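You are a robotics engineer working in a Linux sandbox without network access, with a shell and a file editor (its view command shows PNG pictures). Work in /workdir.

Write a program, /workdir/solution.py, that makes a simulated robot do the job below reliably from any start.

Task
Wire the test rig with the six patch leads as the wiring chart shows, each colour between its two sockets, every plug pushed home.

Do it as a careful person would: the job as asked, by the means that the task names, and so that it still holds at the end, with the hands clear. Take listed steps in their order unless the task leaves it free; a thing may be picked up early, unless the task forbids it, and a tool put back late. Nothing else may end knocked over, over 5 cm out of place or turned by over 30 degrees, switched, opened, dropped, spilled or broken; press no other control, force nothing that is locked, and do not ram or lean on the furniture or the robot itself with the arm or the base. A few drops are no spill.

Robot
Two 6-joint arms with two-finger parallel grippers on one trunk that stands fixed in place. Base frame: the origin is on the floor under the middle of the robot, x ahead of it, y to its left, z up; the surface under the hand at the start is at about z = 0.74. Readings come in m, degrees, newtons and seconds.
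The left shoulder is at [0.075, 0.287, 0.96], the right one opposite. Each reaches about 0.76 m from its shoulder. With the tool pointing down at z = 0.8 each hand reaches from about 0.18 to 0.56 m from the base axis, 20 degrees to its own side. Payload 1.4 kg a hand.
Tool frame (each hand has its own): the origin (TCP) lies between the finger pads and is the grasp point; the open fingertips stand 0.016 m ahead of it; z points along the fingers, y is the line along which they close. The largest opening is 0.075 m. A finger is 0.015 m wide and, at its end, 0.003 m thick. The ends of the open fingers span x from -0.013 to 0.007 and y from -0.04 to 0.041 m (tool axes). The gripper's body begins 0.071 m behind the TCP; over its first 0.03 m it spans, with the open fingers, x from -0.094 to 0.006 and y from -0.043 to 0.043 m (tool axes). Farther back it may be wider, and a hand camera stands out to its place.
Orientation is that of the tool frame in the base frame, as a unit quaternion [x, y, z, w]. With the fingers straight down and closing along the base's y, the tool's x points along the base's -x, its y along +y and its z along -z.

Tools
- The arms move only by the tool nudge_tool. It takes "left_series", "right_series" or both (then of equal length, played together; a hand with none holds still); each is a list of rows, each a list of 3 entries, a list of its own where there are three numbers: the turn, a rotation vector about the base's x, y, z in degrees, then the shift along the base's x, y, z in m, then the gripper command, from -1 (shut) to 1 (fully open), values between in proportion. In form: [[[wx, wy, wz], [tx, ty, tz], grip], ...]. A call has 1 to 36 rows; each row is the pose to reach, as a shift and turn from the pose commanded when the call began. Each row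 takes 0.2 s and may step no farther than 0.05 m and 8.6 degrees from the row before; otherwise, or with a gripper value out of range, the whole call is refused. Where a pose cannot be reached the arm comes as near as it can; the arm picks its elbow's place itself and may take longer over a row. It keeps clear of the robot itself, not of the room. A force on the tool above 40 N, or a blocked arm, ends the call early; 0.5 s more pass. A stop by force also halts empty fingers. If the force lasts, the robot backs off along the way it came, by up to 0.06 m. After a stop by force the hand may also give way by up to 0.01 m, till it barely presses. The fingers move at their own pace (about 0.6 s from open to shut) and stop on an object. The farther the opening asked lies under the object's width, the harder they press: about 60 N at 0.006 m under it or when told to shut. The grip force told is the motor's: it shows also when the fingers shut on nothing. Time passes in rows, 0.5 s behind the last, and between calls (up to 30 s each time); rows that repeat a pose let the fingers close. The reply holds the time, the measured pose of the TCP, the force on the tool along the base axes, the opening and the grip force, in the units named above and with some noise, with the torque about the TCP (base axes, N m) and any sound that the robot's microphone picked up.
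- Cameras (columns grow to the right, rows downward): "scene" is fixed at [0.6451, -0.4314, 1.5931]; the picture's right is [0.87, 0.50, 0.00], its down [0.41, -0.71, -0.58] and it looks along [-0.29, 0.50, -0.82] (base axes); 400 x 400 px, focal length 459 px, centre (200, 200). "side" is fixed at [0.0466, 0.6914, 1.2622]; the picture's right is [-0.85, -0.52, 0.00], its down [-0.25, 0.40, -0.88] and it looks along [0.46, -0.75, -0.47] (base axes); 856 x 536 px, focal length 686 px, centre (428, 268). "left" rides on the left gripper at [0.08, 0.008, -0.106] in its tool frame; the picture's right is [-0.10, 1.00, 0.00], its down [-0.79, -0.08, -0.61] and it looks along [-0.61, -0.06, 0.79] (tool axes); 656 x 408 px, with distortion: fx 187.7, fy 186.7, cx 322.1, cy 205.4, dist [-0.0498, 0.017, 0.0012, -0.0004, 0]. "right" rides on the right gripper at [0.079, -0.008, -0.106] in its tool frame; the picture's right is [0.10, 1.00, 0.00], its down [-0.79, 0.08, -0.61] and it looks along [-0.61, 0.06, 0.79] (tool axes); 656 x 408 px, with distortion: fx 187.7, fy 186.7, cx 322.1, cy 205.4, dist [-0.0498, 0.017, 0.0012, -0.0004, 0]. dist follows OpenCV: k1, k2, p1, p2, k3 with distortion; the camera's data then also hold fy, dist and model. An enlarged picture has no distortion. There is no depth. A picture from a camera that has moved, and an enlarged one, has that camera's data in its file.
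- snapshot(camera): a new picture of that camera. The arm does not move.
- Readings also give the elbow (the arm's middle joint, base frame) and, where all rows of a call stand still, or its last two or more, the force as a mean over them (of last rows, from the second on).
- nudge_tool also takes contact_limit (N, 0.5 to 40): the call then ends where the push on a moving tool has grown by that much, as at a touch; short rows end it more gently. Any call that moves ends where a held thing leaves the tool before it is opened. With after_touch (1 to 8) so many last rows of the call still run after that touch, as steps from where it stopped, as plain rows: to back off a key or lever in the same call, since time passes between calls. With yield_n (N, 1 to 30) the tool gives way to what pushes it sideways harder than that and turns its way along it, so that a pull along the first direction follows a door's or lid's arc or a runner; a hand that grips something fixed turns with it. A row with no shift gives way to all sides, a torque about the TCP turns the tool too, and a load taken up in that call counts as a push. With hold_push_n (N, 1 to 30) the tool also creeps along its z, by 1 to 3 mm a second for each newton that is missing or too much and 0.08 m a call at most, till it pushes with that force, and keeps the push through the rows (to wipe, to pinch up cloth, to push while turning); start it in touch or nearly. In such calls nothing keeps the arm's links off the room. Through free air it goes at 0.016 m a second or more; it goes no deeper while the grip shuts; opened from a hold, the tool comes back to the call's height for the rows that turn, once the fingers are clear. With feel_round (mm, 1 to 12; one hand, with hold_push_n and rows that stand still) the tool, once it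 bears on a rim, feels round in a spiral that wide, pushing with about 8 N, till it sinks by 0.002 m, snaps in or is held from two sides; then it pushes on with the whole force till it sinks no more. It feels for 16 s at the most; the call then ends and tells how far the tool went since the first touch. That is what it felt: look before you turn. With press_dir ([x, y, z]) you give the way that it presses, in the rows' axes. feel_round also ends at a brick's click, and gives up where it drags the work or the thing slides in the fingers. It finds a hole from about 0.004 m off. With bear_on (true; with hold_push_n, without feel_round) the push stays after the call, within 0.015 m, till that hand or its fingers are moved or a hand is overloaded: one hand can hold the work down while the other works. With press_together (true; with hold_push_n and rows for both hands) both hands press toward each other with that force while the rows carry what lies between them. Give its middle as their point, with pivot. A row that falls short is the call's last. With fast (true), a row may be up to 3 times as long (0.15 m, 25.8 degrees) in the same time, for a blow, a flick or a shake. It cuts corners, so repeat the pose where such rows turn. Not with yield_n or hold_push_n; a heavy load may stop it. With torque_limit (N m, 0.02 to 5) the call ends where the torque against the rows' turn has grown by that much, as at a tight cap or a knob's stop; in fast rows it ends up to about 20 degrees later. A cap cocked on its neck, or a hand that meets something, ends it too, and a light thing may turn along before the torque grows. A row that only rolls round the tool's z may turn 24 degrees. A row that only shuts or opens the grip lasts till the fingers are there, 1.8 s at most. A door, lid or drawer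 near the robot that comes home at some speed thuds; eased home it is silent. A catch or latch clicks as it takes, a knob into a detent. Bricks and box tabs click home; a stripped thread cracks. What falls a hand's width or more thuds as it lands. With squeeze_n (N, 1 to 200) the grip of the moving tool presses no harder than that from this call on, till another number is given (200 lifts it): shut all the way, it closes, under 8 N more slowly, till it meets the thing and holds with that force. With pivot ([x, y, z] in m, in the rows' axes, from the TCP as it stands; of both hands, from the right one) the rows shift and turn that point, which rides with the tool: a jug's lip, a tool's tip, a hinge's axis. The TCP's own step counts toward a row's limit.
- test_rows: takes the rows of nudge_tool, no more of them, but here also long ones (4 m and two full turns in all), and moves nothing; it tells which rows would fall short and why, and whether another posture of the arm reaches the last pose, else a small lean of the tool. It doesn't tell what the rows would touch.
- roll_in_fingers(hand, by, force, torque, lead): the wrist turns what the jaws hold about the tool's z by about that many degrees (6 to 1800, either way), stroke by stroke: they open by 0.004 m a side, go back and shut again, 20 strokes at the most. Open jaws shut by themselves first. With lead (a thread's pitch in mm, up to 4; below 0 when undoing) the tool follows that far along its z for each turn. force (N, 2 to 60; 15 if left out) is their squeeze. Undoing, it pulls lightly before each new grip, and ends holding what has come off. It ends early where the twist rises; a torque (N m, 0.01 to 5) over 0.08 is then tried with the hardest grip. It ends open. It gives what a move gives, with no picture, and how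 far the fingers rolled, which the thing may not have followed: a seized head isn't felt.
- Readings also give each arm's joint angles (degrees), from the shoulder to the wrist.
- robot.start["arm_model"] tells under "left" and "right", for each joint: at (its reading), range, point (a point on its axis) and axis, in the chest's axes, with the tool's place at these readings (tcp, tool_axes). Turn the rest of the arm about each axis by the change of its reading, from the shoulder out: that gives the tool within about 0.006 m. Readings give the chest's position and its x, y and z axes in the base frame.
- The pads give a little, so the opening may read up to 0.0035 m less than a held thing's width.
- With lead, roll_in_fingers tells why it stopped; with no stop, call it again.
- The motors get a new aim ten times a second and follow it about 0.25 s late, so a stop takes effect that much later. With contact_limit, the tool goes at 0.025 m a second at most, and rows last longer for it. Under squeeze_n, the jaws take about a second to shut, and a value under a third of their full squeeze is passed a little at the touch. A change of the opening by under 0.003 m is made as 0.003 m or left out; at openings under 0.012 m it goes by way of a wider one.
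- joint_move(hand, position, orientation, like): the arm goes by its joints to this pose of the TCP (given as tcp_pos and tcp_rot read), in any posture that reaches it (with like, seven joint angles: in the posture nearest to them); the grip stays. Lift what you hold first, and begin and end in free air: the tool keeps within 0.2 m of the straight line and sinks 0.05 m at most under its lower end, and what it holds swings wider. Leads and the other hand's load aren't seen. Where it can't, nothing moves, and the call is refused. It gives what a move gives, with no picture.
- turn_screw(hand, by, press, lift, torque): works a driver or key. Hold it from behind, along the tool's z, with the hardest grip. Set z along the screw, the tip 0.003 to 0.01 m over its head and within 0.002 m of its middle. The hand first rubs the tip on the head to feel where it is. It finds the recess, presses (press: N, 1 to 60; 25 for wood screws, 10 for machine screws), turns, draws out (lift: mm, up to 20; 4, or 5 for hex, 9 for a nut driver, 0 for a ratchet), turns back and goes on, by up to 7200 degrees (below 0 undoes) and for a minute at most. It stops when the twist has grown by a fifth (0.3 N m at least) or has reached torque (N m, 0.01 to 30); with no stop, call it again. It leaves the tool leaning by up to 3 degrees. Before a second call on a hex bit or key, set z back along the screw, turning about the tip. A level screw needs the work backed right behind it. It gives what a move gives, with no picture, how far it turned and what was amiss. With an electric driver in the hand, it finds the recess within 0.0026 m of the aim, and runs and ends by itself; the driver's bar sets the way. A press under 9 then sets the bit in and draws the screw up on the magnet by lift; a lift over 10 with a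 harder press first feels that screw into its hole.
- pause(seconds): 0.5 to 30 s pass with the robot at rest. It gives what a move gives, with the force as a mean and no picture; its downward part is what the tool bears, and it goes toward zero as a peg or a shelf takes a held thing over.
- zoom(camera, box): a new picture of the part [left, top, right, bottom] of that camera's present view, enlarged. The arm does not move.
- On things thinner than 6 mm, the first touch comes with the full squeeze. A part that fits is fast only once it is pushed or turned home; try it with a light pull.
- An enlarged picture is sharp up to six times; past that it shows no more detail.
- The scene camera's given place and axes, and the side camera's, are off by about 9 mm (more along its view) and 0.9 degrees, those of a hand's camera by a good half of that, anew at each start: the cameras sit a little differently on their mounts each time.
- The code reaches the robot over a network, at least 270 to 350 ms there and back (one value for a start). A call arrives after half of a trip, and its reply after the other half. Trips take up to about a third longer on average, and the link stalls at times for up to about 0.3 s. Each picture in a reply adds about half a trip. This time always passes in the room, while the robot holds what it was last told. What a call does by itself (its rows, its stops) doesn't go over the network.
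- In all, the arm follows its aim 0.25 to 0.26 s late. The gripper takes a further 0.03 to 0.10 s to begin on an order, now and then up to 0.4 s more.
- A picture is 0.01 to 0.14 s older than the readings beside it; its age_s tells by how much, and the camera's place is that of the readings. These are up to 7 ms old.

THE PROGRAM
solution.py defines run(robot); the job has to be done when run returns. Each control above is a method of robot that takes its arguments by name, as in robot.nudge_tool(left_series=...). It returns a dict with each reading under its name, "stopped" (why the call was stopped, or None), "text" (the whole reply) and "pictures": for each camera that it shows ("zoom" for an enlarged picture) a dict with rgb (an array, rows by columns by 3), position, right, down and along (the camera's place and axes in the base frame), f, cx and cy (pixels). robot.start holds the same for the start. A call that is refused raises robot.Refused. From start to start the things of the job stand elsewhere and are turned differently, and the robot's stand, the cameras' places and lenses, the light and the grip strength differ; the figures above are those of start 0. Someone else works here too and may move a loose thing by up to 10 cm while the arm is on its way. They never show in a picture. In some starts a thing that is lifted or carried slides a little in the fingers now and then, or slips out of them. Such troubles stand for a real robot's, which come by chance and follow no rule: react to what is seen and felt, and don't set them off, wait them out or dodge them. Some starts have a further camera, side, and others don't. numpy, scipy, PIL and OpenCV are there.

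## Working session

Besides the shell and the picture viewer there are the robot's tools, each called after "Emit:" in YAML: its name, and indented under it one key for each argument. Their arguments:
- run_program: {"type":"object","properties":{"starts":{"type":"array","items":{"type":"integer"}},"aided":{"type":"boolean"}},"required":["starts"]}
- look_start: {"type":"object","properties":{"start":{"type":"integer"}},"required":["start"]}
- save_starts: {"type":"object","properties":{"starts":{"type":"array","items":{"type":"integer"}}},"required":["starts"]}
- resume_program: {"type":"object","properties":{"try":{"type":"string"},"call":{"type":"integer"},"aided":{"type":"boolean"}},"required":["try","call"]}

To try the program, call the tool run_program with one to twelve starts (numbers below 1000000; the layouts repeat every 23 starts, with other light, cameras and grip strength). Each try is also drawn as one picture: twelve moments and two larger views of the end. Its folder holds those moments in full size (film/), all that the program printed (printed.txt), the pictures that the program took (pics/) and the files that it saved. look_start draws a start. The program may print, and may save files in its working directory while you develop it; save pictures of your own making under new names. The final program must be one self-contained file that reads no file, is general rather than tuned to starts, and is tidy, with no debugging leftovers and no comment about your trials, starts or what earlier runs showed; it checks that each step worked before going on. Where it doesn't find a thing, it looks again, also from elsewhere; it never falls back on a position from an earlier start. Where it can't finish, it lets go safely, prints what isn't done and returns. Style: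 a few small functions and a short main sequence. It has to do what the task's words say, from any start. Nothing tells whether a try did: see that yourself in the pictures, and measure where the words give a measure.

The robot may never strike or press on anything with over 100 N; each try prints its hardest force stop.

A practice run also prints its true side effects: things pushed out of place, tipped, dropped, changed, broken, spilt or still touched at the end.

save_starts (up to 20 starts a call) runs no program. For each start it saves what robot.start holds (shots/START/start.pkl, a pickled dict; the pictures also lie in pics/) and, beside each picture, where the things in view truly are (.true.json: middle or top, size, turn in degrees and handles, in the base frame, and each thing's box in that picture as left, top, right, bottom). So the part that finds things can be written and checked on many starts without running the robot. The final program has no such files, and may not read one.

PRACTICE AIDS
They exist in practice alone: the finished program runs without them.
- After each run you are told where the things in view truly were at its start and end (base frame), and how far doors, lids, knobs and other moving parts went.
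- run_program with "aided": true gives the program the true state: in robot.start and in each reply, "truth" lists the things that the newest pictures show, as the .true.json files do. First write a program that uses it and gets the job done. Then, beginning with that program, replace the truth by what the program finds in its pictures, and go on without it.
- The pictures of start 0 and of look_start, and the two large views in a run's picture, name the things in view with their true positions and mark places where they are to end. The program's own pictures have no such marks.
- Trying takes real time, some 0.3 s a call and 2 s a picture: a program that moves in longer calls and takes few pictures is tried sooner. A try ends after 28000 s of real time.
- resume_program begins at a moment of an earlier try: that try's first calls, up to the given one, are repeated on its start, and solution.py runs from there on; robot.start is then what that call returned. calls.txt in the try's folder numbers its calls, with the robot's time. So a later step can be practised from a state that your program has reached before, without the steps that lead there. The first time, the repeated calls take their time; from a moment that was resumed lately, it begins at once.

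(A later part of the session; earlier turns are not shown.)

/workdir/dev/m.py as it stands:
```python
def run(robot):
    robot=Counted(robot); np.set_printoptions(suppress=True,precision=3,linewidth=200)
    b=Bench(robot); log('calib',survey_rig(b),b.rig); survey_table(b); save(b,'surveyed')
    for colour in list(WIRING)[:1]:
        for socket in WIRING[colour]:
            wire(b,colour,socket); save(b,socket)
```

```bash
cd /workdir; cat dev/p3.py
```

```text
# ---------------------------------------------------------------- finding loose plugs and picking them up

# A lying plug's axis passes through this point of the tool, so far behind the body's front.
PAD, REAR_GRIP = np.array([0.001, 0.0, 0.0105]), 0.0245
HOVER = 0.06 * Z


class Setback(Exception):
    """A step did not work."""


class NoPlug(Setback):
    """No loose plug lies where a hand can take it."""


def require(condition, otherwise):
    if not condition:
        raise Setback(otherwise)


def slant(way):
    """How many degrees a direction in the tool's axes points from the fingers toward the camera's side."""
    return np.degrees(np.arctan2(way[..., 0], way[..., 2]))


def look_round(bench, name, spot):
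    """A wide picture of the table round a spot, from the named hand if the spot is on its side."""
    name = name if spot[1] * SIDE[name] > -0.1 else OTHER[name]
    yaw, lean = choices(range(120, 241, 15), range(-30, 16, 5))
    places, rots = looking_at(spot, leaning(yaw, lean), 0.32)
    best = np.argmin(bench.strain(name, places, rots, gap=0.08) + abs(lean - 10) / 200 + abs(yaw - 180) / 1000)
    bench.bring(name, (places[best], rots[best]))
    return bench.look(name, spot, 0.16)


def loose_plugs(bench, view, colour, spot, half):
    """What looks like a plug of this colour round the spot and is not one that stands in a socket."""
    standing = [view.at_level(bench.socket(socket) + 0.015 * Z, spot[2]) for socket, each in bench.wired.items()
                if each == colour]
    return [(match, middle, way) for match, middle, way in lying_plugs(view, colour, spot, half)
            if all(distance(middle, each) > 0.02 for each in standing) and bench.to_rig(middle)[0] < CHART_FOOT + 0.06]


def table_spots(bench):
    return [bench.on_table((x, bench.rig[1] / 2 + y)) for y in (0.0, -0.26, 0.28) for x in (0.3, 0.52)]


def survey_table(bench):
    """Notes where each lead's plugs lie and which way they point; two side by side count for more."""
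    best = {}
    for spot in table_spots(bench):
        view = look_round(bench, "left" if spot[1] > 0 else "right", spot)
        for colour in COLOURS:
            plugs = loose_plugs(bench, view, colour, spot, 0.2)[:4]
            for match, middle, way in plugs:
                score = match + sum(each - 0.6 for each, other, other_way in plugs
                                    if each > 0.6 and 0 < distance(middle, other) < 0.05 and abs(way @ other_way) > 0.8)
                if score > best.get(colour, 0):
                    best[colour], bench.lying[colour] = score, (middle, way)
    log({c: (round(best[c], 2), m[:2].round(3).tolist()) for c, (m, w) in bench.lying.items()})  #D


def regrippable(way):
    """Whether a plug that points this way in the fingers leaves its front free for the other hand."""
    return abs(slant(way) - 18) < 83


def best_grasp(bench, name, front, way):
    """The strain and the pose of the best hold on a lying plug's rear."""
    about, lean, roll = choices((0, 180), range(-35, 16, 5), (0, -12, 12))
    rots = turn(np.outer(roll, way)) @ leaning(np.degrees(np.arctan2(way[1], way[0])) + about, lean)
    places, chart = front - REAR_GRIP * way - rots @ PAD, max(CHART_FOOT, bench.to_rig(front)[0] + 0.01)
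    cost = (np.maximum(bench.strain(name, places, rots, gap=0.008, chart=chart),
                       bench.strain(name, places + HOVER, rots, chart=chart))
            + abs(lean) / 400 + abs(roll) / 100 + 0.5 * ~regrippable(way @ rots))
    return cost.min(), (places[cost.argmin()], rots[cost.argmin()])


def locate(bench, views, colour, near):
    """A loose plug's front and direction from two close views, or None; it may lie raised or tilted."""
    fronts, ways, doubt = [], [], []
    rise, tilt, slide, flip = (each[:, None] for each in choices(np.arange(-4, 56, 2) / 1000, range(-20, 71, 10),
                                                                 np.arange(-6, 7, 2) / 1000, (1, -1)))
    for view in views:
        for _, middle, way in loose_plugs(bench, view, colour, near, 0.07)[:2]:
            ways.append(turn(tilt * flip * unit(np.cross(way, middle - view.place))) @ way * flip)
            fronts.append(view.at_level(middle, middle[2] + rise) + (BODY_LENGTH / 2 + slide) * ways[-1])
            doubt.append((abs(rise) * 2 + abs(tilt) / 500 + 3 * distance(middle, near))[:, 0])
    if not fronts:
        return None

    def on_the_table(front, way):
        return 0.7 * np.arcsinh([(front[2] - near[2]) / 0.001, way[2] / 0.05])

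    front, way, match, end = fit_plug(views, colour, *map(np.concatenate, (fronts, ways, doubt)), on_the_table)
    log('  located', front, way, 'up', front[2] - near[2], match, end)  #D
    return (front, way) if match > 0.62 and end > 0.3 and front[2] > near[2] - 0.006 else None


def look_closely(bench, name, colour, middle, way):
    """Looks from two sides at what seemed a plug; tells its front and direction, or None if it is none."""
    bench.arms[name].opening = OPEN
    place, rot = best_grasp(bench, name, middle + BODY_LENGTH / 2 * way, way)[1]
    asides, views = place + HOVER + np.outer((0.07, -0.07), rot[:, 1]), []
    for viewpoint in (asides[bench.strain(name, asides, np.array([rot, rot]), 30, 0.06).argmin()], place + HOVER):
        bench.bring(name, (viewpoint, rot))
        views.append(bench.look(name, middle, 0.055))
    return locate(bench, views, colour, middle)


def pick(bench, name, front, way):
    """Picks a lying plug up by its rear."""
    arm = bench.arms[name]
    place, rot = best_grasp(bench, name, front, way)[1]
    if np.linalg.norm(turn_between(arm.pose()[1], rot)) > 20 or distance(arm.pose()[0], place + HOVER) > 0.025:
        bench.travel(**{name: (place + HOVER, rot)})
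    error = bench.settle(name, (place + 0.014 * Z, rot), 0.002)
    require(error < 0.005, "the hand does not get to the plug")
    bench.move(name, (place, rot), 0.005)
    bench.grip(name, SHUT)
    log('  shut', bench.reply['time'], name, slant(way @ rot), error, (arm.pose()[0] - place) * 1000, arm.width)  #D
    place, rot = arm.pose()
    arm.plug = (front - place) @ rot * [1, 0, 1], unit(way @ rot * [1, 0, 1])
    if not arm.holds():
        bench.grip(name, OPEN)
    bench.shift(name, HOVER)
    require(arm.holds(), "the fingers missed the plug")


def fetch(bench, name, colour, spots):
    """Looks round these spots for a loose plug and picks it up, with the named hand if it reaches; tells the hand."""
    for spot in spots:
        options = []
        for match, middle, way in loose_plugs(bench, look_round(bench, name, spot), colour, spot, 0.2)[:5]:
            costs = {hand: best_grasp(bench, hand, middle + BODY_LENGTH / 2 * way, way)[0] for hand in SIDE}
            hand = min(SIDE, key=lambda hand: costs[hand] + 0.6 * (hand != name))
            if match > 0.6: log('  option', np.float64(match), middle[:2], way[:2].round(2), hand, costs[hand])  #D
            tries = sum(distance(middle, each) < 0.015 for each in bench.tried)
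            if match > 0.6 and costs[hand] < 1 and tries < 2:
                options.append((costs[hand] + 0.3 * (hand != name) + 0.5 * tries - 3 * match + distance(middle, spots[0])
                                + 2 * abs(bench.to_rig(middle)[1] - RIG_MIDDLE[1]) + bench.variety(), hand, middle, way))
        for _, hand, middle, way in sorted(options, key=lambda option: option[0])[:2]:
            bench.tried.append(middle)
            plug = look_closely(bench, hand, colour, middle, way)
            if plug and best_grasp(bench, hand, *plug)[0] < 1:
                bench.lying[colour] = bench.on_table(plug[0]), plug[1]
                pick(bench, hand, *plug)
                bench.tried.clear()
                return hand
    bench.tried.clear()
    raise NoPlug("no loose plug lies within reach")


# ---------------------------------------------------------------- laying leads out

def forward_hands():
    """Many tool axes with the fingers pointing ahead and more or less down."""
    yaw, pitch, roll = (each[:, None] for each in choices(range(-40, 41, 10), range(105, 161, 9), range(-170, 181, 10)))
    return turn(yaw * Z) @ turn(pitch * Y) @ turn(roll * Z)


def before_rig(bench, y):
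    """A spot on the strip of table between the robot and the rig."""
    return bench.on_table((max(bench.rig[0] - 0.17, 0.265), y))


def crowding(bench, colour, spot):
    """0 for a spot well away from the other loose leads, and 1 for one on them."""
    gaps = [distance(spot, middle - behind * way) for other, (middle, way) in bench.lying.items() if other != colour
            for behind in (-0.02, 0.0, 0.04, 0.08, 0.12, 0.16)]
    return max(0, 1 - min(gaps, default=1) / 0.07)


def hanging(bench, name, spot, way):
    """The cost and the pose of the hand that hangs the held lead over this spot, its cable leaving the hand this way."""
    arm, rots = bench.arms[name], forward_hands()
    rears = rots @ -arm.plug[1]
    places = spot + 0.36 * Z - 0.065 * rears - rots @ (arm.plug[0] - REAR_GRIP * arm.plug[1])
    cost = bench.strain(name, places, rots) + 0.3 * (1 - rears @ way) + 0.05 * np.linalg.norm(rots - arm.pose()[1], axis=(1, 2))
    return cost.min(), (places[cost.argmin()], rots[cost.argmin()])


def lay_out(bench, name, colour, spot, way):
    """Lifts the held lead till it hangs free, and sets its other plug down on this spot, to point this way."""
    arm = bench.arms[name]
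    strain, lifted = hanging(bench, name, before_rig(bench, arm.pose()[0][1]), way)
    cost, pose = hanging(bench, name, spot, way)
    log('  lay out', name, spot[:2], way[:2], cost, pose[0], pose[1] @ -arm.plug[1], pose[1][:, 0])  #D
    if strain < 0.8 and distance(lifted[0], pose[0]) > 0.1:
        bench.bring(name, lifted)
    bench.bring(name, pose)
    bench.shift(name, -0.05 * Z, 0.012)
    scene(bench, spot + 0.12 * Z, 0.3)  #D
    bench.lying[colour] = spot, way
    require(arm.holds(), "the plug slipped out")


def lay_down(bench, name, colour, taker, near):
    """Lays the held plug on the table before the rig, near this y, where the taker can pick it up."""
    arm, options = bench.arms[name], []
    front, way = arm.plug
    lean = np.clip(np.sign(slant(way)) * 90 - slant(way), -35, 15)
    for y, yaw in itertools.product(near + np.arange(-0.12, 0.121, 0.03), range(75, 286, 15)):
        spot, rot = before_rig(bench, y), leaning(yaw, lean)
        lowest = min((rot @ point)[2] for point in (front + PIN_LENGTH * way + 0.004 * Z @ rot, front, PAD))
        place = spot - rot @ (front - 0.015 * way) * [1, 1, 0] - (lowest - 0.002) * Z
        lying = unit(rot @ way * [1, 1, 0])
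        cost = (bench.strain(name, place, rot, gap=0.015) + bench.strain(name, place + HOVER, rot) + 3 * abs(y - near)
                + best_grasp(bench, taker, spot + 0.015 * lying, lying)[0] + 0.5 * crowding(bench, colour, spot)
                + 0.1 * np.linalg.norm(rot - arm.pose()[1]) + 0.3 * abs(lying[0]) + bench.variety())
        options.append((cost, (spot, lying), place, rot))
    _, bench.lying[colour], place, rot = min(options, key=lambda option: option[0])
    log('  lay down', name, _, *bench.lying[colour])  #D
    bench.bring(name, (place + HOVER, rot))
    bench.move(name, (place, rot), 0.015)
    bench.grip(name, OPEN)
    bench.shift(name, HOVER)


# ---------------------------------------------------------------- turning a plug in the fingers

def end_on(degrees):
    """The hold for plugging in, with this slant: the body's front and the pin's direction in the tool's axes."""
    way = turn(np.multiply.outer(degrees, Y)) @ Z
    return np.array([0.001, 0.0, 0.016]) + 0.013 * way, way


def measure_held(arm, colour, views, twists):
    """Finds from views, given in the tool's axes, how the plug lies in the fingers; tells whether it was seen."""
    front, way = arm.plug
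    grip, across = front - 0.02 * way, np.cross(Y, way)
    twist, slide, shift = choices(twists, range(-10, 11), range(-5, 6))
    ways = turn(np.outer(twist, Y)) @ way
    fronts = grip + (0.02 + slide[:, None] / 1000) * ways + np.outer(shift / 1000, across)

    def as_expected(found, found_way):
        moved = 1000 * (found - 0.02 * found_way - grip)
        return [150 * found[1], 1000 * found_way[1], np.arcsinh(moved @ across), 0.3 * np.arcsinh(moved @ way),
                np.arcsinh(20 * found_way @ across)]

    doubt = abs(twist) / 150 + abs(slide) / 100 + abs(shift) / 40
    *plug, match, end = fit_plug(views, colour, fronts, ways, doubt, as_expected)
    log('  held', (plug[0] - front) * 1000, 'slant', round(slant(way), 1), round(slant(plug[1]), 1), match, end)  #D
    if end > 0.3:
        arm.plug = plug
    return end > 0.3


def look_at_held(bench, name, camera):
    """A picture of the plug in the named hand, in that hand's axes."""
    arm = bench.arms[name]
    return bench.look(camera, carried(arm.plug[0], *arm.pose())[0], 0.04).relative(*arm.pose())


def vise(pose, plug, side):
    """The helping hand's pose that grips, from this side, the front of a plug held by a hand at this pose."""
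    front, way = plug
    rot = axes(-way, unit(side * (Y - way * way[..., 1:2])))
    return pose[0] + (pose[1] @ (front - rot @ [-0.002, 0.0, 0.011])[..., None])[..., 0], pose[1] @ rot


def backed(pose, length):
    return pose[0] - length * pose[1][..., 2], pose[1]


def meeting(bench, name, hold, near):
    """A pose for the holding hand at which the other can take the plug and turn it, and the side it comes from."""
    arm, helper, rots = bench.arms[name], bench.arms[OTHER[name]], forward_hands()
    spots = np.column_stack(choices(np.arange(0.28, 0.47, 0.03), np.arange(-0.2, 0.21, 0.04), (0.87, 0.9)))
    best = (np.inf,)
    for spot in sorted(spots, key=lambda spot: distance(spot, near)):
        if 4 * distance(spot, near) > best[0]:
            break
        for side in (1, -1):
            pose = spot + 0 * rots[:, 0], rots
            grips = [vise(pose, plug, side) for plug in (arm.plug, hold)]
            margin = np.min([arm.margin(*pose)] + [helper.margin(*backed(grip, back)) for grip in grips for back in (0, 0.05)], axis=0)
            keep = np.argsort(-margin)[:80]
            gap = np.min([bench.clearance(places[keep], turns[keep]) for places, turns in [pose] + grips], axis=0)
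            cost = (np.maximum(1 - margin[keep] / 15, 0) ** 2 + np.maximum(1 - gap / 0.07, 0) ** 2) * 3 + 4 * distance(spot, near)
            best = min(best, (cost.min(), (spot, rots[keep[cost.argmin()]]), side), key=lambda option: option[0])
    log('  meeting', best[0], near, best[1][0], best[1][1][:, 2], best[2])  #D
    return best[1:]


def rolling(pose, start, hold, side, count):
    """The helping hand's poses that turn a plug about its rear from one hold to another."""
    parts = np.arange(1, count + 1)[:, None] / count
    ways = turn(parts * (slant(hold[1]) - slant(start[1])) * Y) @ start[1]
    rears = (1 - parts) * (start[0] - 0.025 * start[1]) + parts * (hold[0] - 0.025 * hold[1])
    return vise(pose, (rears + (0.025 + 0.006 * np.sin(np.pi * parts)) * ways, ways), side)


def regrip(bench, name, colour, hold, near):
    """The other hand holds the plug by its front and turns it, so that this hand can take it end-on."""
    arm, helper = bench.arms[name], bench.arms[OTHER[name]]
    pose, side = meeting(bench, name, hold, near)
    helper.opening = OPEN
    bench.bring(name, pose)
    bench.travel(**{helper.name: backed(vise(pose, arm.plug, side), 0.05)})
    require(arm.holds(), "the plug slipped out")
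    views = [look_at_held(bench, name, camera) for camera in SIDE]
    require(measure_held(arm, colour, views, range(-32, 33, 4)), "the plug is not seen in the fingers")
    error = bench.settle(helper.name, vise(arm.pose(), arm.plug, side))
    require(error < 0.005, "the helping hand does not get to the plug")
    helper.plug = (carried(arm.plug[0], *arm.pose())[0] - helper.pose()[0]) @ helper.pose()[1] * [1, 0, 1], -X
    bench.grip(helper.name, SHUT)
    log('  vise', bench.reply['time'], error, helper.plug[0], helper.width); scene(bench, pose[0], 0.3)  #D
    require(helper.holds(), "the helping hand missed the plug")
    bench.grip(name, 0.028)
    bench.follow({helper.name: functools.partial(rolling, arm.pose(), arm.plug, hold, side)}, 10)
    rot = vise(arm.pose(), hold, side)[1]
    error = bench.settle(helper.name, (carried(hold[0], *arm.pose())[0] - rot @ helper.plug[0], rot))
    arm.plug = (carried(helper.plug[0], *helper.pose())[0] - arm.pose()[0]) @ arm.pose()[1] * [1, 0, 1], hold[1]
    bench.grip(name, SHUT)
    log('  regrip', bench.reply['time'], error, (arm.plug[0] - hold[0]) * 1000, arm.width)  #D
    require(arm.holds(), "the plug was missed in changing the grip")
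    bench.grip(helper.name, OPEN)
    bench.move(helper.name, backed(helper.pose(), 0.05))


# ---------------------------------------------------------------- plugging in

# The pushes (N) that set a pin in and send a plug home, the later ones with a rocking of the plug (degrees).
FIRST_PUSH = 11
PUSHES = [(22, 0 * Z), (27, 0 * Z)] + [(force, size * heading(angle)) for force, size in ((30, 2), (33, 4))
                                       for angle in (0, 180, 90, 270, 45, 225, 135, 315)]
CLEAR_RING, CLEAR_RIM = 0.78, 0.96
SEARCHED = grid(np.zeros(3), 0.005, 0.005, 0.0005).reshape(-1, 3)


def stance(bench, name, socket):
    """The cost, the plug's slant and the hand's heading for plugging into this socket with this hand."""
    hole = bench.socket(socket)
    degrees, yaw = choices(range(20, 46, 5), range(110, 251, 10))
    rots = leaning(yaw, -degrees)
    places = hole - (rots @ end_on(degrees)[0][..., None])[..., 0]
    facing = np.degrees(np.arctan2(*(hole - arm_base(name))[1::-1])) + 180
    cost = (bench.strain(name, places, rots, gap=0.006) + 2 * bench.strain(name, places + 0.08 * Z, rots, 14)
            + (degrees - 20) / 60 + abs(yaw - facing) / 300 + abs(yaw - 180 - bench.rig[3]) / 600 + bench.variety(len(yaw)) / 2)
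    return cost.min(), degrees[cost.argmin()], yaw[cost.argmin()]


def upright(arm, yaw, tips, rocked=0 * Z):
    """The tool's poses that have the held plug upright with its pin's tip at these points."""
    front, way = arm.plug
    rot = turn(rocked) @ leaning(yaw, -slant(way))
    return tips - rot @ (front + PIN_LENGTH * way), rot + 0 * tips[..., None]


def pin_tip(arm):
    """Where the held plug's tip is, allowing for what the gears give under a push."""
    place, rot = arm.pose_at(arm.reading - GEAR_GIVE * (arm.command - arm.reading) / MOTOR_GIVE)
    return place + rot @ (arm.plug[0] + PIN_LENGTH * arm.plug[1])


def push(bench, name, yaw, tip, force, rocked=0 * Z):
    """Presses the held plug down so that it bears with this force once its tip has got to this point."""
    arm = bench.arms[name]
    joints = arm.joints_for(*upright(arm, yaw, tip, rocked))
    command = joints + levers(name, joints, tip, -force * Z) * (MOTOR_GIVE + GEAR_GIVE)
    rows = int(abs(command - arm.command).max() / 1.2) + 3
    bench.play({name: list(np.linspace(arm.command, command, rows)[1:]) + [command] * 2})
    log('  push', bench.reply['time'], force, rocked[:2].round(), (pin_tip(arm) - tip) @ turn(yaw * Z) * 1000, bench.reply[name + '_force'], arm.width)  #D
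    return pin_tip(arm)


def sight_socket(bench, view, socket):
    """Where a socket is as this view shows it, going by its own ring or a clearer one near it."""
    hole = bench.socket(socket)
    best, shift = 0.72, 0 * Z
    for place in map(bench.socket, SOCKETS.keys() - bench.wired.keys()):
        if distance(place, hole) < 0.07:
            ring, match = ring_middle(view, place)
            if match - 2 * distance(place, hole) > best:
                best, shift = match - 2 * distance(place, hole), ring - place
    log('  ring', shift * 1000, best)  #D
    return hole + shift


def next_aim(misses):
    """Where beside its seen place the hole most likely is, after the pin missed it at these offsets."""
    chance = (1 + (np.linalg.norm(SEARCHED, axis=1) / 0.002) ** 2) ** -3
    for miss in misses:
        chance *= 1 - 0.9 * np.exp(-(distance(SEARCHED, miss) / 0.0015) ** 2)
    return SEARCHED[chance.argmax()]


def sweep(bench, name, yaw, hole):
    """Leads the pin's tip outward round the hole, to push aside a cable that lies across it."""
    arm, angles = bench.arms[name], np.arange(0, 721, 30)
    tips = hole + np.minimum(angles / 15000, 0.013)[:, None] * heading(yaw + angles)
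    bench.move(name, upright(arm, yaw, hole), 0.004)
    bench.play({name: arm.commands(*upright(arm, yaw, tips))})
    log('  sweep', bench.reply['time'], (pin_tip(arm) - tips[-1]) * 1000, bench.reply[name + '_force'])  #D
    bench.shift(name, 0.012 * Z)


def line_up(bench, name, colour, socket, yaw, sight):
    """Measures the plug in the fingers and the socket before it, which it clears of cables; tells where the hole is."""
    arm, hole = bench.arms[name], bench.socket(socket)
    for swept in (False, True):
        require(arm.holds(), "the plug slipped out")
        first = look_at_held(bench, name, name)
        bench.move(name, upright(arm, yaw, hole - 0.008 * sight + 0.01 * Z), 0.012)
        view = bench.look(name, hole + 0.005 * Z, 0.05)
        measure_held(arm, colour, [first, view.relative(*arm.pose())], (0,))
        hole = sight_socket(bench, view, socket)
        log('  own ring', ring_middle(view, hole)[1])  #D
        if swept or ring_middle(view, hole)[1] > CLEAR_RING:
            return hole
        sweep(bench, name, yaw, hole)


def enter(bench, name, colour, socket, yaw):
    """Sets the held plug's pin into the socket and tells where the hole is.

    The pin comes in along the camera's line of sight, so that a misjudged distance does not matter."""
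    arm, hole, misses, drift = bench.arms[name], bench.socket(socket), [], 0 * Z
    sight = hole - carried(arm.mount[0], *upright(arm, yaw, hole))[0]
    sight /= -sight[2]
    for attempt in range(12):
        if attempt % 4 == 0:
            hole = line_up(bench, name, colour, socket, yaw, sight)
        aim = hole + next_aim(misses) - drift
        bench.move(name, upright(arm, yaw, aim - 0.008 * sight), 0.004)
        bench.play({name: arm.commands(*upright(arm, yaw, aim + np.outer(np.linspace(-0.0065, 0.003, 7), sight)))})
        tip = carried(arm.plug[0] + PIN_LENGTH * arm.plug[1], *arm.pose())[0]
        landed = tip + (tip[2] - hole[2]) * sight
        log('  down', attempt, (aim + drift - hole) @ turn(yaw * Z) * 1000, (landed - hole) @ turn(yaw * Z) * 1000, (tip[2] - hole[2]) * 1000)  #D
        require(arm.holds(), "the plug slipped out")
        tip = push(bench, name, yaw, np.r_[(tip + aim)[:2] / 2, hole[2] - 0.006], FIRST_PUSH)
        if tip[2] < hole[2] - 0.004:
            log('  in', attempt, (tip - hole) @ turn(yaw * Z) * 1000)  #D
            return np.r_[tip[:2], hole[2]]
        misses.append(landed - hole)
        drift += 0.6 * np.clip(landed - aim - drift, -0.003, 0.003)
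    raise Setback("the pin did not find the socket")


def press_home(bench, name, yaw, hole):
    """Pushes the held plug, whose pin is in the hole, till it snaps home and once more; tells whether it did."""
    home = False
    for force, rocked in PUSHES:
        home = bench.heard("snap")
        push(bench, name, yaw, hole - 0.015 * Z, force, rocked * (not home))
        if home:
            break
    push(bench, name, yaw, hole - 0.0135 * Z, 2)
    return bench.heard("snap") or home


def release(bench, name):
    bench.grip(name, OPEN)
    bench.shift(name, 0.08 * Z, 0.02)


def pull_out(bench, name, yaw, hole):
    """Pulls the held plug out of the hole, no harder than it takes; tells whether it came out."""
    for force in range(6, 37, 3):
        if push(bench, name, yaw, hole - 0.012 * Z, -force)[2] > hole[2] - 0.002:
            bench.move(name, upright(bench.arms[name], yaw, hole + HOVER))
            return bench.heard("pop") or bench.arms[name].holds()
    push(bench, name, yaw, hole - 0.0135 * Z, 0)
    release(bench, name)
    return False


def take_standing(bench, name, socket):
    """Shuts the fingers end-on on the plug that stands in this socket; tells the hand's heading."""
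    arm, tip = bench.arms[name], bench.socket(socket) - PIN_LENGTH * Z
    _, degrees, yaw = stance(bench, name, socket)
    arm.plug, arm.opening = end_on(degrees), OPEN
    bench.bring(name, upright(arm, yaw, tip + 0.08 * Z))
    bench.settle(name, upright(arm, yaw, tip + 0.03 * Z))
    bench.settle(name, upright(arm, yaw, tip))
    bench.grip(name, SHUT)
    return yaw


def leave_seated(bench, name, colour, hole):
    """Lets go of a plug that is home and draws back; tells whether one of three views shows no cable under it."""
    def clear():
        view = bench.look(name, hole + 0.008 * Z, 0.04)
        SHOT[0] += 1; dump('r%03d.pkl' % SHOT[0], [view], hole, None, dict(colour=colour)); log('  rim', rim_shown(view, colour, hole))  #D
        return rim_shown(view, colour, hole) >= CLEAR_RIM

    bench.grip(name, OPEN)
    seen = clear()
    bench.shift(name, 0.08 * Z, 0.02)
    if seen or clear():
        return True
    bench.shift(name, 0.05 * SIDE[name] * Y - 0.02 * X, 0.02)
    return clear()
```

```bash
cd /workdir; cat dev/p4.py; cat dev/r.sh; cat dev/ed.py; cat dev/sum.py
```

```text
# ---------------------------------------------------------------- the job

WIRING = {
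    "yellow": ("video", "monitor video"), "black": ("0 V", "supply -"), "blue": ("right", "speaker right"),
    "white": ("left", "speaker left"), "orange": ("5 V", "ammeter out"), "red": ("ammeter in", "supply +"),
}


def hand_for(bench, colour):
    """The hand that best reaches both of a lead's sockets; the side on which the lead lies breaks a tie."""
    side = bench.lying.get(colour, (X,))[0][1]
    return min(SIDE, key=lambda name: max(stance(bench, name, socket)[0] for socket in WIRING[colour]) - 0.3 * side * SIDE[name])


def landing(bench, name, colour):
    """Where a lead's free plug is to lie, and pointing which way, while the other one goes into the first socket."""
    socket, options = bench.on_table(bench.socket(WIRING[colour][0])), []
    for aside in (-0.12, -0.08, -0.04, 0.04, 0.08, 0.12):
        spot = before_rig(bench, socket[1] + aside)
        way = unit(spot - socket)
        options.append((hanging(bench, name, spot, way)[0] + best_grasp(bench, name, spot, way)[0] + bench.variety()
                        + 0.5 * crowding(bench, colour, spot) + 2 * abs(abs(aside) - 0.08), spot, way))
    return min(options, key=lambda option: option[0])[1:]


def take(bench, name, colour):
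    """Gets a loose plug of this lead into the named hand, by way of the other one or a better place if need be."""
    anchored, y = colour in bench.wired.values(), bench.socket(WIRING[colour][0])[1]
    for _ in range(3):
        last = bench.lying.get(colour, table_spots(bench)[:1])[0]
        spots = [before_rig(bench, y + aside) for aside in (-0.13, 0.13)] if anchored else table_spots(bench)
        hand = fetch(bench, name, colour, [last] + sorted(spots, key=lambda spot: distance(spot, last)))
        usable = hand == name and regrippable(bench.arms[hand].plug[1])
        if not anchored:
            away = Y * (SIDE[hand] if bench.arms[hand].pose()[0][1] * SIDE[hand] > y * SIDE[hand] else -SIDE[hand])
            lay_out(bench, hand, colour, before_rig(bench, y if usable else 0.0) + 0.1 * away, away)
        if usable:
            return
        lay_down(bench, hand, colour, name, y if anchored else 0.08 * SIDE[name])
    raise NoPlug("the plug cannot be taken in the right way")


def plug_in(bench, name, colour, socket, yaw):
    """Pushes the held plug home in the socket, laying out a lead that is loose; tells whether it looks well seated."""
    approach = HOVER
    if colour not in bench.wired.values():
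        lay_out(bench, name, colour, *landing(bench, name, colour))
        approach = 0.03 * (Z - X)
    bench.bring(name, upright(bench.arms[name], yaw, bench.socket(socket) + approach))
    bench.heard("snap")
    hole = enter(bench, name, colour, socket, yaw)
    if not press_home(bench, name, yaw, hole):
        pull_out(bench, name, yaw, hole)
        raise Setback("the plug does not snap home")
    bench.wired[socket] = colour
    return leave_seated(bench, name, colour, hole)


def plug_anew(bench, name, socket):
    """Pulls a seated plug out and plugs it in again; tells whether it looks well seated."""
    log('== again', bench.reply['time'], socket)  #D
    yaw = take_standing(bench, name, socket)
    require(pull_out(bench, name, yaw, bench.socket(socket)), "the plug does not come out")
    colour = bench.wired.pop(socket)
    require(bench.arms[name].holds(), "the plug slipped out")
    return plug_in(bench, name, colour, socket, yaw)


def connect(bench, name, colour, socket):
    """Puts a loose plug of this colour into the socket."""
    _, degrees, yaw = stance(bench, name, socket)
    log('==', bench.reply['time'], colour, socket, name, _, degrees, yaw, bench.socket(socket))  #D
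    take(bench, name, colour)
    regrip(bench, name, colour, end_on(degrees), bench.socket(WIRING[colour][0]) * [1, 1, 0] + [-0.15, 0, 0.88])
    if not (plug_in(bench, name, colour, socket, yaw) or any(plug_anew(bench, name, socket) for _ in range(2))):
        print(f"The plug in {socket} snapped in, but a cable may be caught under it.")
    scene(bench, bench.socket(socket) - 0.06 * X, 0.25); save(bench, socket)  #D


def mend(bench):
    """After a plug was heard to pop out: feels for it, the latest first, and presses it home or counts it as loose."""
    for socket, colour in reversed(list(bench.wired.items())):
        name, hole = hand_for(bench, colour), bench.socket(socket)
        yaw = take_standing(bench, name, socket)
        if bench.arms[name].holds():
            push(bench, name, yaw, hole - 0.015 * Z, 30)
            push(bench, name, yaw, hole - 0.0135 * Z, 2)
        else:
            del bench.wired[socket]
        release(bench, name)
        if bench.heard("snap") or socket not in bench.wired:
            return


def let_go(bench, taker, colour):
    """After a setback: frees the hands, laying down what one of them holds."""
    holders = sorted((name for name, arm in bench.arms.items() if arm.holds()), key=lambda name: name != taker)[:1]
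    bench.rest()
    for name, arm in bench.arms.items():
        if name not in holders and not is_parked(arm):
            bench.grip(name, OPEN)
            bench.move(name, backed(arm.pose(), 0.04))
    for name in holders:
        bench.shift(name, 0.04 * Z, 0.01)
        lay_down(bench, name, colour, taker, bench.socket(WIRING[colour][0])[1])


def wire(bench, colour):
    """Connects what is open of a lead, starting afresh after each setback and laying it out anew if that is no help."""
    name, stuck = hand_for(bench, colour), False
    for bench.setbacks in range(8):
        seated = [socket for socket in WIRING[colour] if socket in bench.wired]
        try:
            if stuck and len(seated) == 1:
                plug_anew(bench, name, *seated)
            for socket in WIRING[colour]:
                if socket not in bench.wired:
                    connect(bench, name, colour, socket)
            bench.lying.pop(colour, None)
            return
        except Setback as setback:
            print(f"{colour} lead: {setback}")
            log('SETBACK', bench.reply['time'], setback); scene(bench, bench.from_rig(-0.08 * X), 0.3)  #D
            stuck = isinstance(setback, NoPlug) or bench.setbacks % 4 == 3
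            let_go(bench, name, colour)


def run(robot):
    bench = Bench(robot)
    if find_rig(bench):
        survey_rig(bench)
        survey_table(bench)
        save(bench, 'surveyed')  #D
        for colour in 2 * list(WIRING):
            wire(bench, colour)
            if bench.heard("pop"):
                mend(bench)
        bench.travel(**{name: parked(name) for name in SIDE})
    left_open = [socket for socket in SOCKETS if socket not in bench.wired]
    print("Not done, no plug is home in: " + ", ".join(left_open) if left_open else "All twelve plugs are home.")
#!/bin/bash
# r.sh - : whole job with logs;  r.sh RUN/state_N.pkl 'python statements' : resume from a state (b = bench)
cd /workdir; S=$1; shift
cat > /tmp/m.py <<EOT


whole = run
def run(robot):
    import traceback
    robot=Counted(robot); np.set_printoptions(suppress=True,precision=3,linewidth=200,legacy='1.25')
    try:
        if '$S'=='-': whole(robot)
        else:
            b=load(robot,'/workdir/runs/$S'); b.sounds=set(); b.__dict__.setdefault('tried',[])
            exec("""$*""",dict(globals(),b=b))
        r=robot.snapshot(camera='scene'); log('END',r.get('time'))
    except Exception as e:
        log(traceback.format_exc()); print('CRASH',repr(e)[:100])
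    pickle.dump(PLAYS,open('plays.pkl','wb'))
EOT
dev/mk.sh dev/p1.py dev/p2.py dev/p3.py dev/p4.py dev/dbg.py /tmp/m.py
def edit(fn,*pairs):
    fn='/workdir/dev/'+fn; s=open(fn).read()
    for a,b in zip(pairs[::2],pairs[1::2]):
        assert s.count(a)==1,(s.count(a),a)
        s=s.replace(a,b)
    open(fn,'w').write(s)
def between(fn,start,end,new):
    fn='/workdir/dev/'+fn; s=open(fn).read()
    a=s.index(start); b=s.index(end,a) if end else len(s)
    open(fn,'w').write(s[:a]+new+s[b:])
import re,sys,glob
for fn in sorted(glob.glob(f'/workdir/runs/{sys.argv[1]}_*/log.txt')):
    L=open(fn).read().split('\n'); snaps=[]; pecks=[]
    for i,l in enumerate(L):
        if 'heard: snap' in l or "['heard: s" in l:
            n=next((x for x in L[i:] if x.startswith('  push')),None); snaps.append(n.split()[2] if n else '?')
        if l.startswith('  in '): pecks.append(l.split()[1])
    print(fn.split('/')[-2][4:],'snap',' '.join(snaps),'| pecks',''.join(pecks),'| picks',sum(l.startswith('  shut') for l in L),'laydowns',sum(l.startswith('  lay down') for l in L),'|',[l for l in L if l.startswith('END')],'stops',sum('stopped in' in l for l in L),'reach',sum('out of reach' in l for l in L))
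    cur=''
    for l in L:
        if l.startswith('== ') and 'again' not in l: cur=' '.join(l.split()[2:5])
        if l.startswith(('SETBACK','NO ROUTE','Traceback')): print('     ',cur,':',l[8:90])
```

```bash
cd /workdir; cat dev/dbg.py; cat dev/mk.sh; cat dev/t45.py; cat dev/lo.py; cat dev/t42.py; cat dev/t44.py; nproc; ls runs | tail -15
```

```text
import pickle, time
LOG=open('log.txt','w')
def log(*a):
    print(*[np.round(x,4).tolist() if isinstance(x,(np.ndarray,np.floating)) else x for x in a],file=LOG,flush=True)
def fixed(robot,cam,point,half):
    v=View(robot.start['pictures'][cam]) if cam in robot.start['pictures'] else View(robot.snapshot(camera=cam)['pictures'][cam])
    size=np.array(v.rgb.shape[1::-1]); r=np.clip(v.focal*half/((point-v.place)@v.rot[:,2]),20,size[1]/2); m=np.clip(v.pixels(point),r,size-r)
    return robot.zoom(camera=cam,box=np.round([*(m-r),*(m+r)]).astype(int).tolist())
def state(b,name,tag=''):
    a=b.arms[name]; r=b.reply
    log(tag,r['time'],name,a.pose()[0],'F',r[name+'_force'],'T',r[name+'_ft_torque'],'w',a.width,r[name+'_grasp_force'],'cmd-q',(a.command-a.reading).round(2),r['stopped'] or '',[l for l in r['text'].split('\n') if not l.startswith(('left_','right_','chest','time','left joints','right joints'))] or '')
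def keep(b,fn='bench.pkl'):
    pickle.dump(dict(rig=b.rig,arms={n:(a.errors,a.mount,a.command,a.opening,a.casts,a.plug) for n,a in b.arms.items()},sight=[(s[0].name,)+s[1:] for s in b.sightings]),open(fn,'wb'))
def restore(robot,fn):
    d=pickle.load(open(fn,'rb'))
    for n in ('left','right','side','scene'):
        robot.start.setdefault('pictures',{})[n]=robot.snapshot(camera=n)['pictures'][n]
    robot.start.update({k:v for k,v in robot.pause(seconds=0.5).items() if k!='pictures'})
    b=Bench(robot); b.rig=d['rig']; b.reply=robot.start
    for n,a in b.arms.items(): a.errors,a.mount,a.command,a.opening,a.casts,a.plug=(d['arms'][n]+(None,))[:6]
    b.sightings=[(b.arms[s[0]],)+s[1:] for s in d['sight']]
    return b
def true_plugs(reply,colour):
    out=[]
    for t in reply.get('truth',[]):
        if t['name']==colour+' plug':
            u=heading(t['yaw']-90); out.append((np.array(t['centre'])+0.009*u,u))
    return out
def tr(b,colour,tag='',name=None,cam='side'):
    r=b.robot.snapshot(camera=cam)
    ts=[t for t in r.get('truth',[]) if t['name']==colour+' plug']
    log('  truth',tag,[(t['centre'],t['yaw'],t.get('tilt')) for t in ts], b.arms[name].pose()[0] if name else '', b.arms[name].width if name else '')
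def level(b): return b.rig[2]-RIG_HEIGHT+PLUG_RADIUS
def qfind(b,name,colour,near,half=0.08,move=True):
    near=np.array([near[0],near[1],level(b)]); z=level(b)
    if move:
        poses=[looking_at(near,leaning(180+SIDE[name]*y,l),0.22) for y in (0,-30,30,-60) for l in (-10,-25,5)]
        b.move(**{name:max(poses,key=lambda p:min(joint_margin(name,*p),15))})
    v=b.look(name,near,half); out=[]
    for m,f,u in lying_plugs(v,colour,near,half):
        out.append(fit_plug([v],[likeness(v.rgb,colour)],f,u,lambda f,u:[3000*(f[2]-z),100*u[2]]))
    log('found',[(f.round(4).tolist(),u.round(2).tolist(),q) for f,u,q in out])
    return out
def watch(b,name,point,yaws=None,leans=(-45,-35,-55),dist=0.26):
    yaws=yaws or (110,100,120,90,130,140)
    for y in yaws:
        for l in leans:
            p=looking_at(point,leaning(180+SIDE[name]*(y-180),l),dist)
            if joint_margin(name,*p)>4 and above_things(*p,0.775):
                b.move(**{name:p}); return True
    log('no watch pose')

SHOT=[0]
def overlay(views,seen,f,u,tag=''):
    ims=[]
    for v,sn in zip(views,seen):
        im=np.ascontiguousarray(np.clip(v.rgb*1.25,0,255).astype(np.uint8)[...,::-1])
        cs,_=cv2.findContours(np.isnan(sn).astype(np.uint8),cv2.RETR_EXTERNAL,cv2.CHAIN_APPROX_SIMPLE); cv2.drawContours(im,[c for c in cs if len(c)>8],-1,(255,0,255),1)
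        if f is not None:
            for p in v.pixels(np.vstack([outline(f,u,v.place)[0],f+u*PIN_LENGTH,f-u*0.03])): cv2.circle(im,tuple(np.clip(np.round(p),-999,999).astype(int).tolist()),2,(0,255,0),-1)
        ims.append(im[:,122:534])
    SHOT[0]+=1; cv2.imwrite('o%03d_%s.jpg'%(SHOT[0],tag),np.hstack(ims)); dump('o%03d.pkl'%SHOT[0],views,f,u,dict(colour=tag))
TRUTH={}
def dump(fn,views,f=None,u=None,extra={}):
    pickle.dump(([(dict(v.picture,rgb=cv2.imencode('.jpg',np.clip(v.rgb*0.85,0,255).astype(np.uint8),[1,95])[1]),v.place,v.rot,v.fingers) for v in views],f,u,dict(extra,truth=TRUTH.get('last'))),open(fn,'wb'))
PLAYS=[]
def torques(b,name):
    a=b.arms[name]; p,R,pts,hs=chain(name,a.reading); F,T=np.array(b.reply[name+'_force']),np.array(b.reply[name+'_ft_torque'])
    return dot(np.cross(p-pts,F)+T,hs)

def notes(r): return [l for l in r['text'].split('\n') if not l.startswith(('left_','right_','chest','time','left joints','right joints','stops so far'))]

def scene(b,point,half):
    v=View(b.robot.start['pictures']['scene']); size=np.array(v.rgb.shape[1::-1]); r=np.clip(v.focal*half/((point-v.place)@v.rot[:,2]),20,size[1]/2); m=np.clip(v.pixels(point),r,size-r)
    im=b.robot.zoom(camera='scene',box=np.round([*(m-r),*(m+r)]).astype(int).tolist())['pictures']['zoom']['rgb']
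    SHOT[0]+=1; cv2.imwrite('o%03d_scene.jpg'%SHOT[0],im[...,::-1])
CALLS=[0]
class Counted:
    def __init__(s,r): s.r=r; s.start=r.start; s.Refused=r.Refused
    def __getattr__(s,n):
        f=getattr(s.r,n)
        def g(**k):
            CALLS[0]+=1; r=f(**k)
            if r.get('pictures'): TRUTH['last']=r.get('truth')
            return r
        return g
def save(b,tag):
    d={k:v for k,v in b.__dict__.items() if k!='robot'}; pickle.dump((d_plain(d),b.robot.start['pictures'],CALLS[0]),open(f'state_{CALLS[0]}.pkl','wb')); log('STATE',CALLS[0],tag)
def d_plain(d):
    d=dict(d); d['arms']={n:a.__dict__ for n,a in d['arms'].items()}; d['sightings']=[(s[0].name,)+s[1:] for s in d['sightings']]; return d
def load(robot,fn):
    d,pics,CALLS[0]=pickle.load(open(fn,'rb')); robot.start['pictures']=pics
    b=Bench.__new__(Bench); arms={}
    for n,x in d['arms'].items(): arms[n]=Arm.__new__(Arm); arms[n].__dict__.update(x)
    b.__dict__.update(d); b.arms=arms; b.robot=robot; b.sightings=[(arms[s[0]],)+s[1:] for s in d['sightings']]
    return b
#!/bin/bash
cd /workdir; cat "$@" > solution.py; python3 -m py_compile solution.py
exec(open('/workdir/dev/lo.py').read())
# all rim views with the true height of the plug
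def rims(pattern):
    out=[]
    for fn in sorted(glob.glob(f'/workdir/runs/{pattern}/r*.pkl')):
        (v,),h,u,ex=lo(fn); ts=[t['centre'] for t in (ex.get('truth') or []) if t['name']==ex['colour']+' plug' and distance(np.array(t['centre'])[:2],h[:2])<0.03]
        out.append((fn,ex['colour'],ts[0][2] if ts else None))
    return out
if not os.path.exists('/tmp/rims.pkl'): pickle.dump(rims('0[23][257]_*'),open('/tmp/rims.pkl','wb'))
R=pickle.load(open('/tmp/rims.pkl','rb'))
def thumb(fn,size=190,half=0.021,up=0.014):
    (v,),h,u,ex=lo(fn); p=h+up*Z; c=v.pixels(p); s=v.focal*half/((p-v.place)@v.rot[:,2]); M=np.array([[2*s/size,0,c[0]-s],[0,2*s/size,c[1]-s]])
    return np.ascontiguousarray(cv2.warpAffine((255*np.clip(v.rgb/255,0,1)**0.8).astype(np.uint8),M,(size,size),flags=cv2.WARP_INVERSE_MAP|cv2.INTER_LINEAR)[...,::-1])
def show(items,cols=8):
    ims=[]
    for fn,txt in items:
        im=thumb(fn); cv2.putText(im,fn.split('/')[-2][1:].replace('start','')+' '+txt,(2,11),0,0.4,(0,255,0),1); ims.append(im)
    ims+=[0*ims[0]]*(-len(ims)%cols); cv2.imwrite('/workdir/v/a.png',np.vstack([np.hstack(ims[k:k+cols]) for k in range(0,len(ims),cols)]))
if __name__=='__main__' and len(sys.argv)>1:
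    import collections; print(collections.Counter(r[2] for r in R))
    pos=[r for r in R if r[2] and r[2]>0.7835]; w=[r for r in R if r[1]=='white' and r[2]==0.783]
    show([(r[0],str(r[2])) for r in pos[:32]+w[::len(w)//15][:16]])
import pickle,os,glob,sys
os.chdir('/tmp')
exec(open('/workdir/dev/p1.py').read()+open('/workdir/dev/p2.py').read()+open('/workdir/dev/p3.py').read()+open('/workdir/dev/p4.py').read()+open('/workdir/dev/dbg.py').read())
np.set_printoptions(suppress=True,precision=3,linewidth=200,legacy='1.25')
def overlay(*a): pass
def log(*a): pass
class R0: start={}
def bench_of(fn): return load(R0(),fn)
def lo(fn):
    d=pickle.load(open(fn,'rb')); vs,f,u=d[:3]; out=[]
    for pic,p,r,*rest in vs:
        pic=dict(pic,rgb=cv2.imdecode(pic['rgb'],1).astype(np.float32)/0.85); v=View(pic,p,r); v.fingers=rest[0] if rest else []; out.append(v)
    return out,f,u,(d[3] if len(d)>3 else {})
def strip(v,f,u,colour,step=0.0002):
    aside=unit(np.cross(u,v.place-f)); pts=grid(f-0.012*u,0.04,0.012,step,np.column_stack([u,aside,aside]))
    a=np.clip(v.sample(v.rgb,pts),0,255).astype(np.uint8)[...,::-1]; b=np.repeat((np.nan_to_num(v.sample(likeness(v,colour),pts))*255).astype(np.uint8)[...,None],3,2)
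    for im in (a,b):
        for k in (-1,1): im[::4,round(60+k*PLUG_RADIUS/step)]=(0,255,0)
        im[260,::4]=(0,255,0)
    return np.hstack([a,b])
exec(open('/workdir/dev/lo.py').read())
# t42 RUN_start colour[,colour] : pre-insertion looks and rim views in time order
run='/workdir/runs/'+sys.argv[1]; ims=[]
for fn in sorted(glob.glob(run+'/[or]*.pkl'),key=lambda f:f[-7:-4]):
    vs,f,u,ex=lo(fn)
    if ex['colour'] not in sys.argv[2].split(','): continue
    rim=os.path.basename(fn)[0]=='r'
    if rim or (np.linalg.norm(f)<0.1 and np.linalg.norm(vs[-1].place-vs[0].place)<0.02):
        im=cv2.resize((255*np.clip(vs[-1].rgb[:,122:534]/255,0,1)**0.8).astype(np.uint8)[...,::-1],(300,300),interpolation=cv2.INTER_AREA)
        t=[(t['centre'][2]) for t in (ex.get('truth') or []) if t['name']==ex['colour']+' plug']
        cv2.putText(im,os.path.basename(fn)[:4]+(' %.2f %s'%(rim_shown(vs[0],ex['colour'],f),t) if rim else ''),(2,12),0,0.45,(0,255,0),1); ims.append(im)
if len(sys.argv)>3: ims=ims[slice(*map(int,sys.argv[3].split(':')))]
print(len(ims)); ims+=[0*ims[0]]*(-len(ims)%5)
cv2.imwrite('/workdir/v/a.png',np.vstack([np.hstack(ims[k:k+5]) for k in range(0,len(ims),5)]))
exec(open('/workdir/dev/lo.py').read())
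# first pre-insertion look at a socket in every run; cached
def looks(pattern):
    res=[]
    for run in sorted(glob.glob('/workdir/runs/'+pattern)):
        if not glob.glob(run+'/state_*.pkl'): continue
        b=bench_of(min(glob.glob(run+'/state_*.pkl'),key=lambda f:int(f.split('_')[-1][:-4]))); seen=set()
        for fn in sorted(glob.glob(run+'/o*.pkl')):
            vs,f,u,ex=lo(fn)
            if f is None or np.linalg.norm(f)>0.1 or np.linalg.norm(vs[-1].place-vs[0].place)>0.02 : continue
            cands=[(np.linalg.norm(a.view(vs[-1].picture).relative(*a.pose()).place-vs[-1].place),n) for n,a in b.arms.items()]
            a=b.arms[min(cands)[1]]; v=a.view(vs[-1].picture)
            tip=carried(f+PIN_LENGTH*u,*a.pose())[0]; sk=min(WIRING[ex['colour']],key=lambda s:distance(b.socket(s),tip)); h=b.socket(sk)
            if distance(h,tip)>0.03 or sk in seen: continue
            seen.add(sk); c=v.pixels(h); s=v.focal*0.045/((h-v.place)@v.rot[:,2]); M=np.array([[s/75,0,c[0]-s],[0,s/75,c[1]-s]])
            im=np.ascontiguousarray(cv2.warpAffine(cv2.GaussianBlur((255*np.clip(v.rgb/255,0,1)**0.7).astype(np.uint8),(0,0),0.9),M,(150,150),flags=cv2.WARP_INVERSE_MAP|cv2.INTER_LINEAR)[...,::-1])
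            cv2.putText(im,run.split('/')[-1][1:].replace('start','')+a.name[0],(2,11),0,0.38,(0,255,0),1); res.append((sk,im))
    return res
fn='/tmp/looks_%s.pkl'%sys.argv[1].replace('*','').replace('[','').replace(']','')
if not os.path.exists(fn): pickle.dump(looks(sys.argv[1]),open(fn,'wb'))
res=pickle.load(open(fn,'rb')); ims=[]
for sk in sys.argv[2:]:
    ims+=[im for s,im in res if s==sk]; ims+=[0*ims[0]]*(-len(ims)%10)
cv2.imwrite('/workdir/v/a.png',np.vstack([np.hstack(ims[k:k+10]) for k in range(0,len(ims),10)]))
2
029_start101
030_start101
031_start95
032_start103
032_start106
032_start110
032_start112
032_start113
032_start114
032_start115
032_start116
032_start120
032_start122
032_start127
032_start98
```

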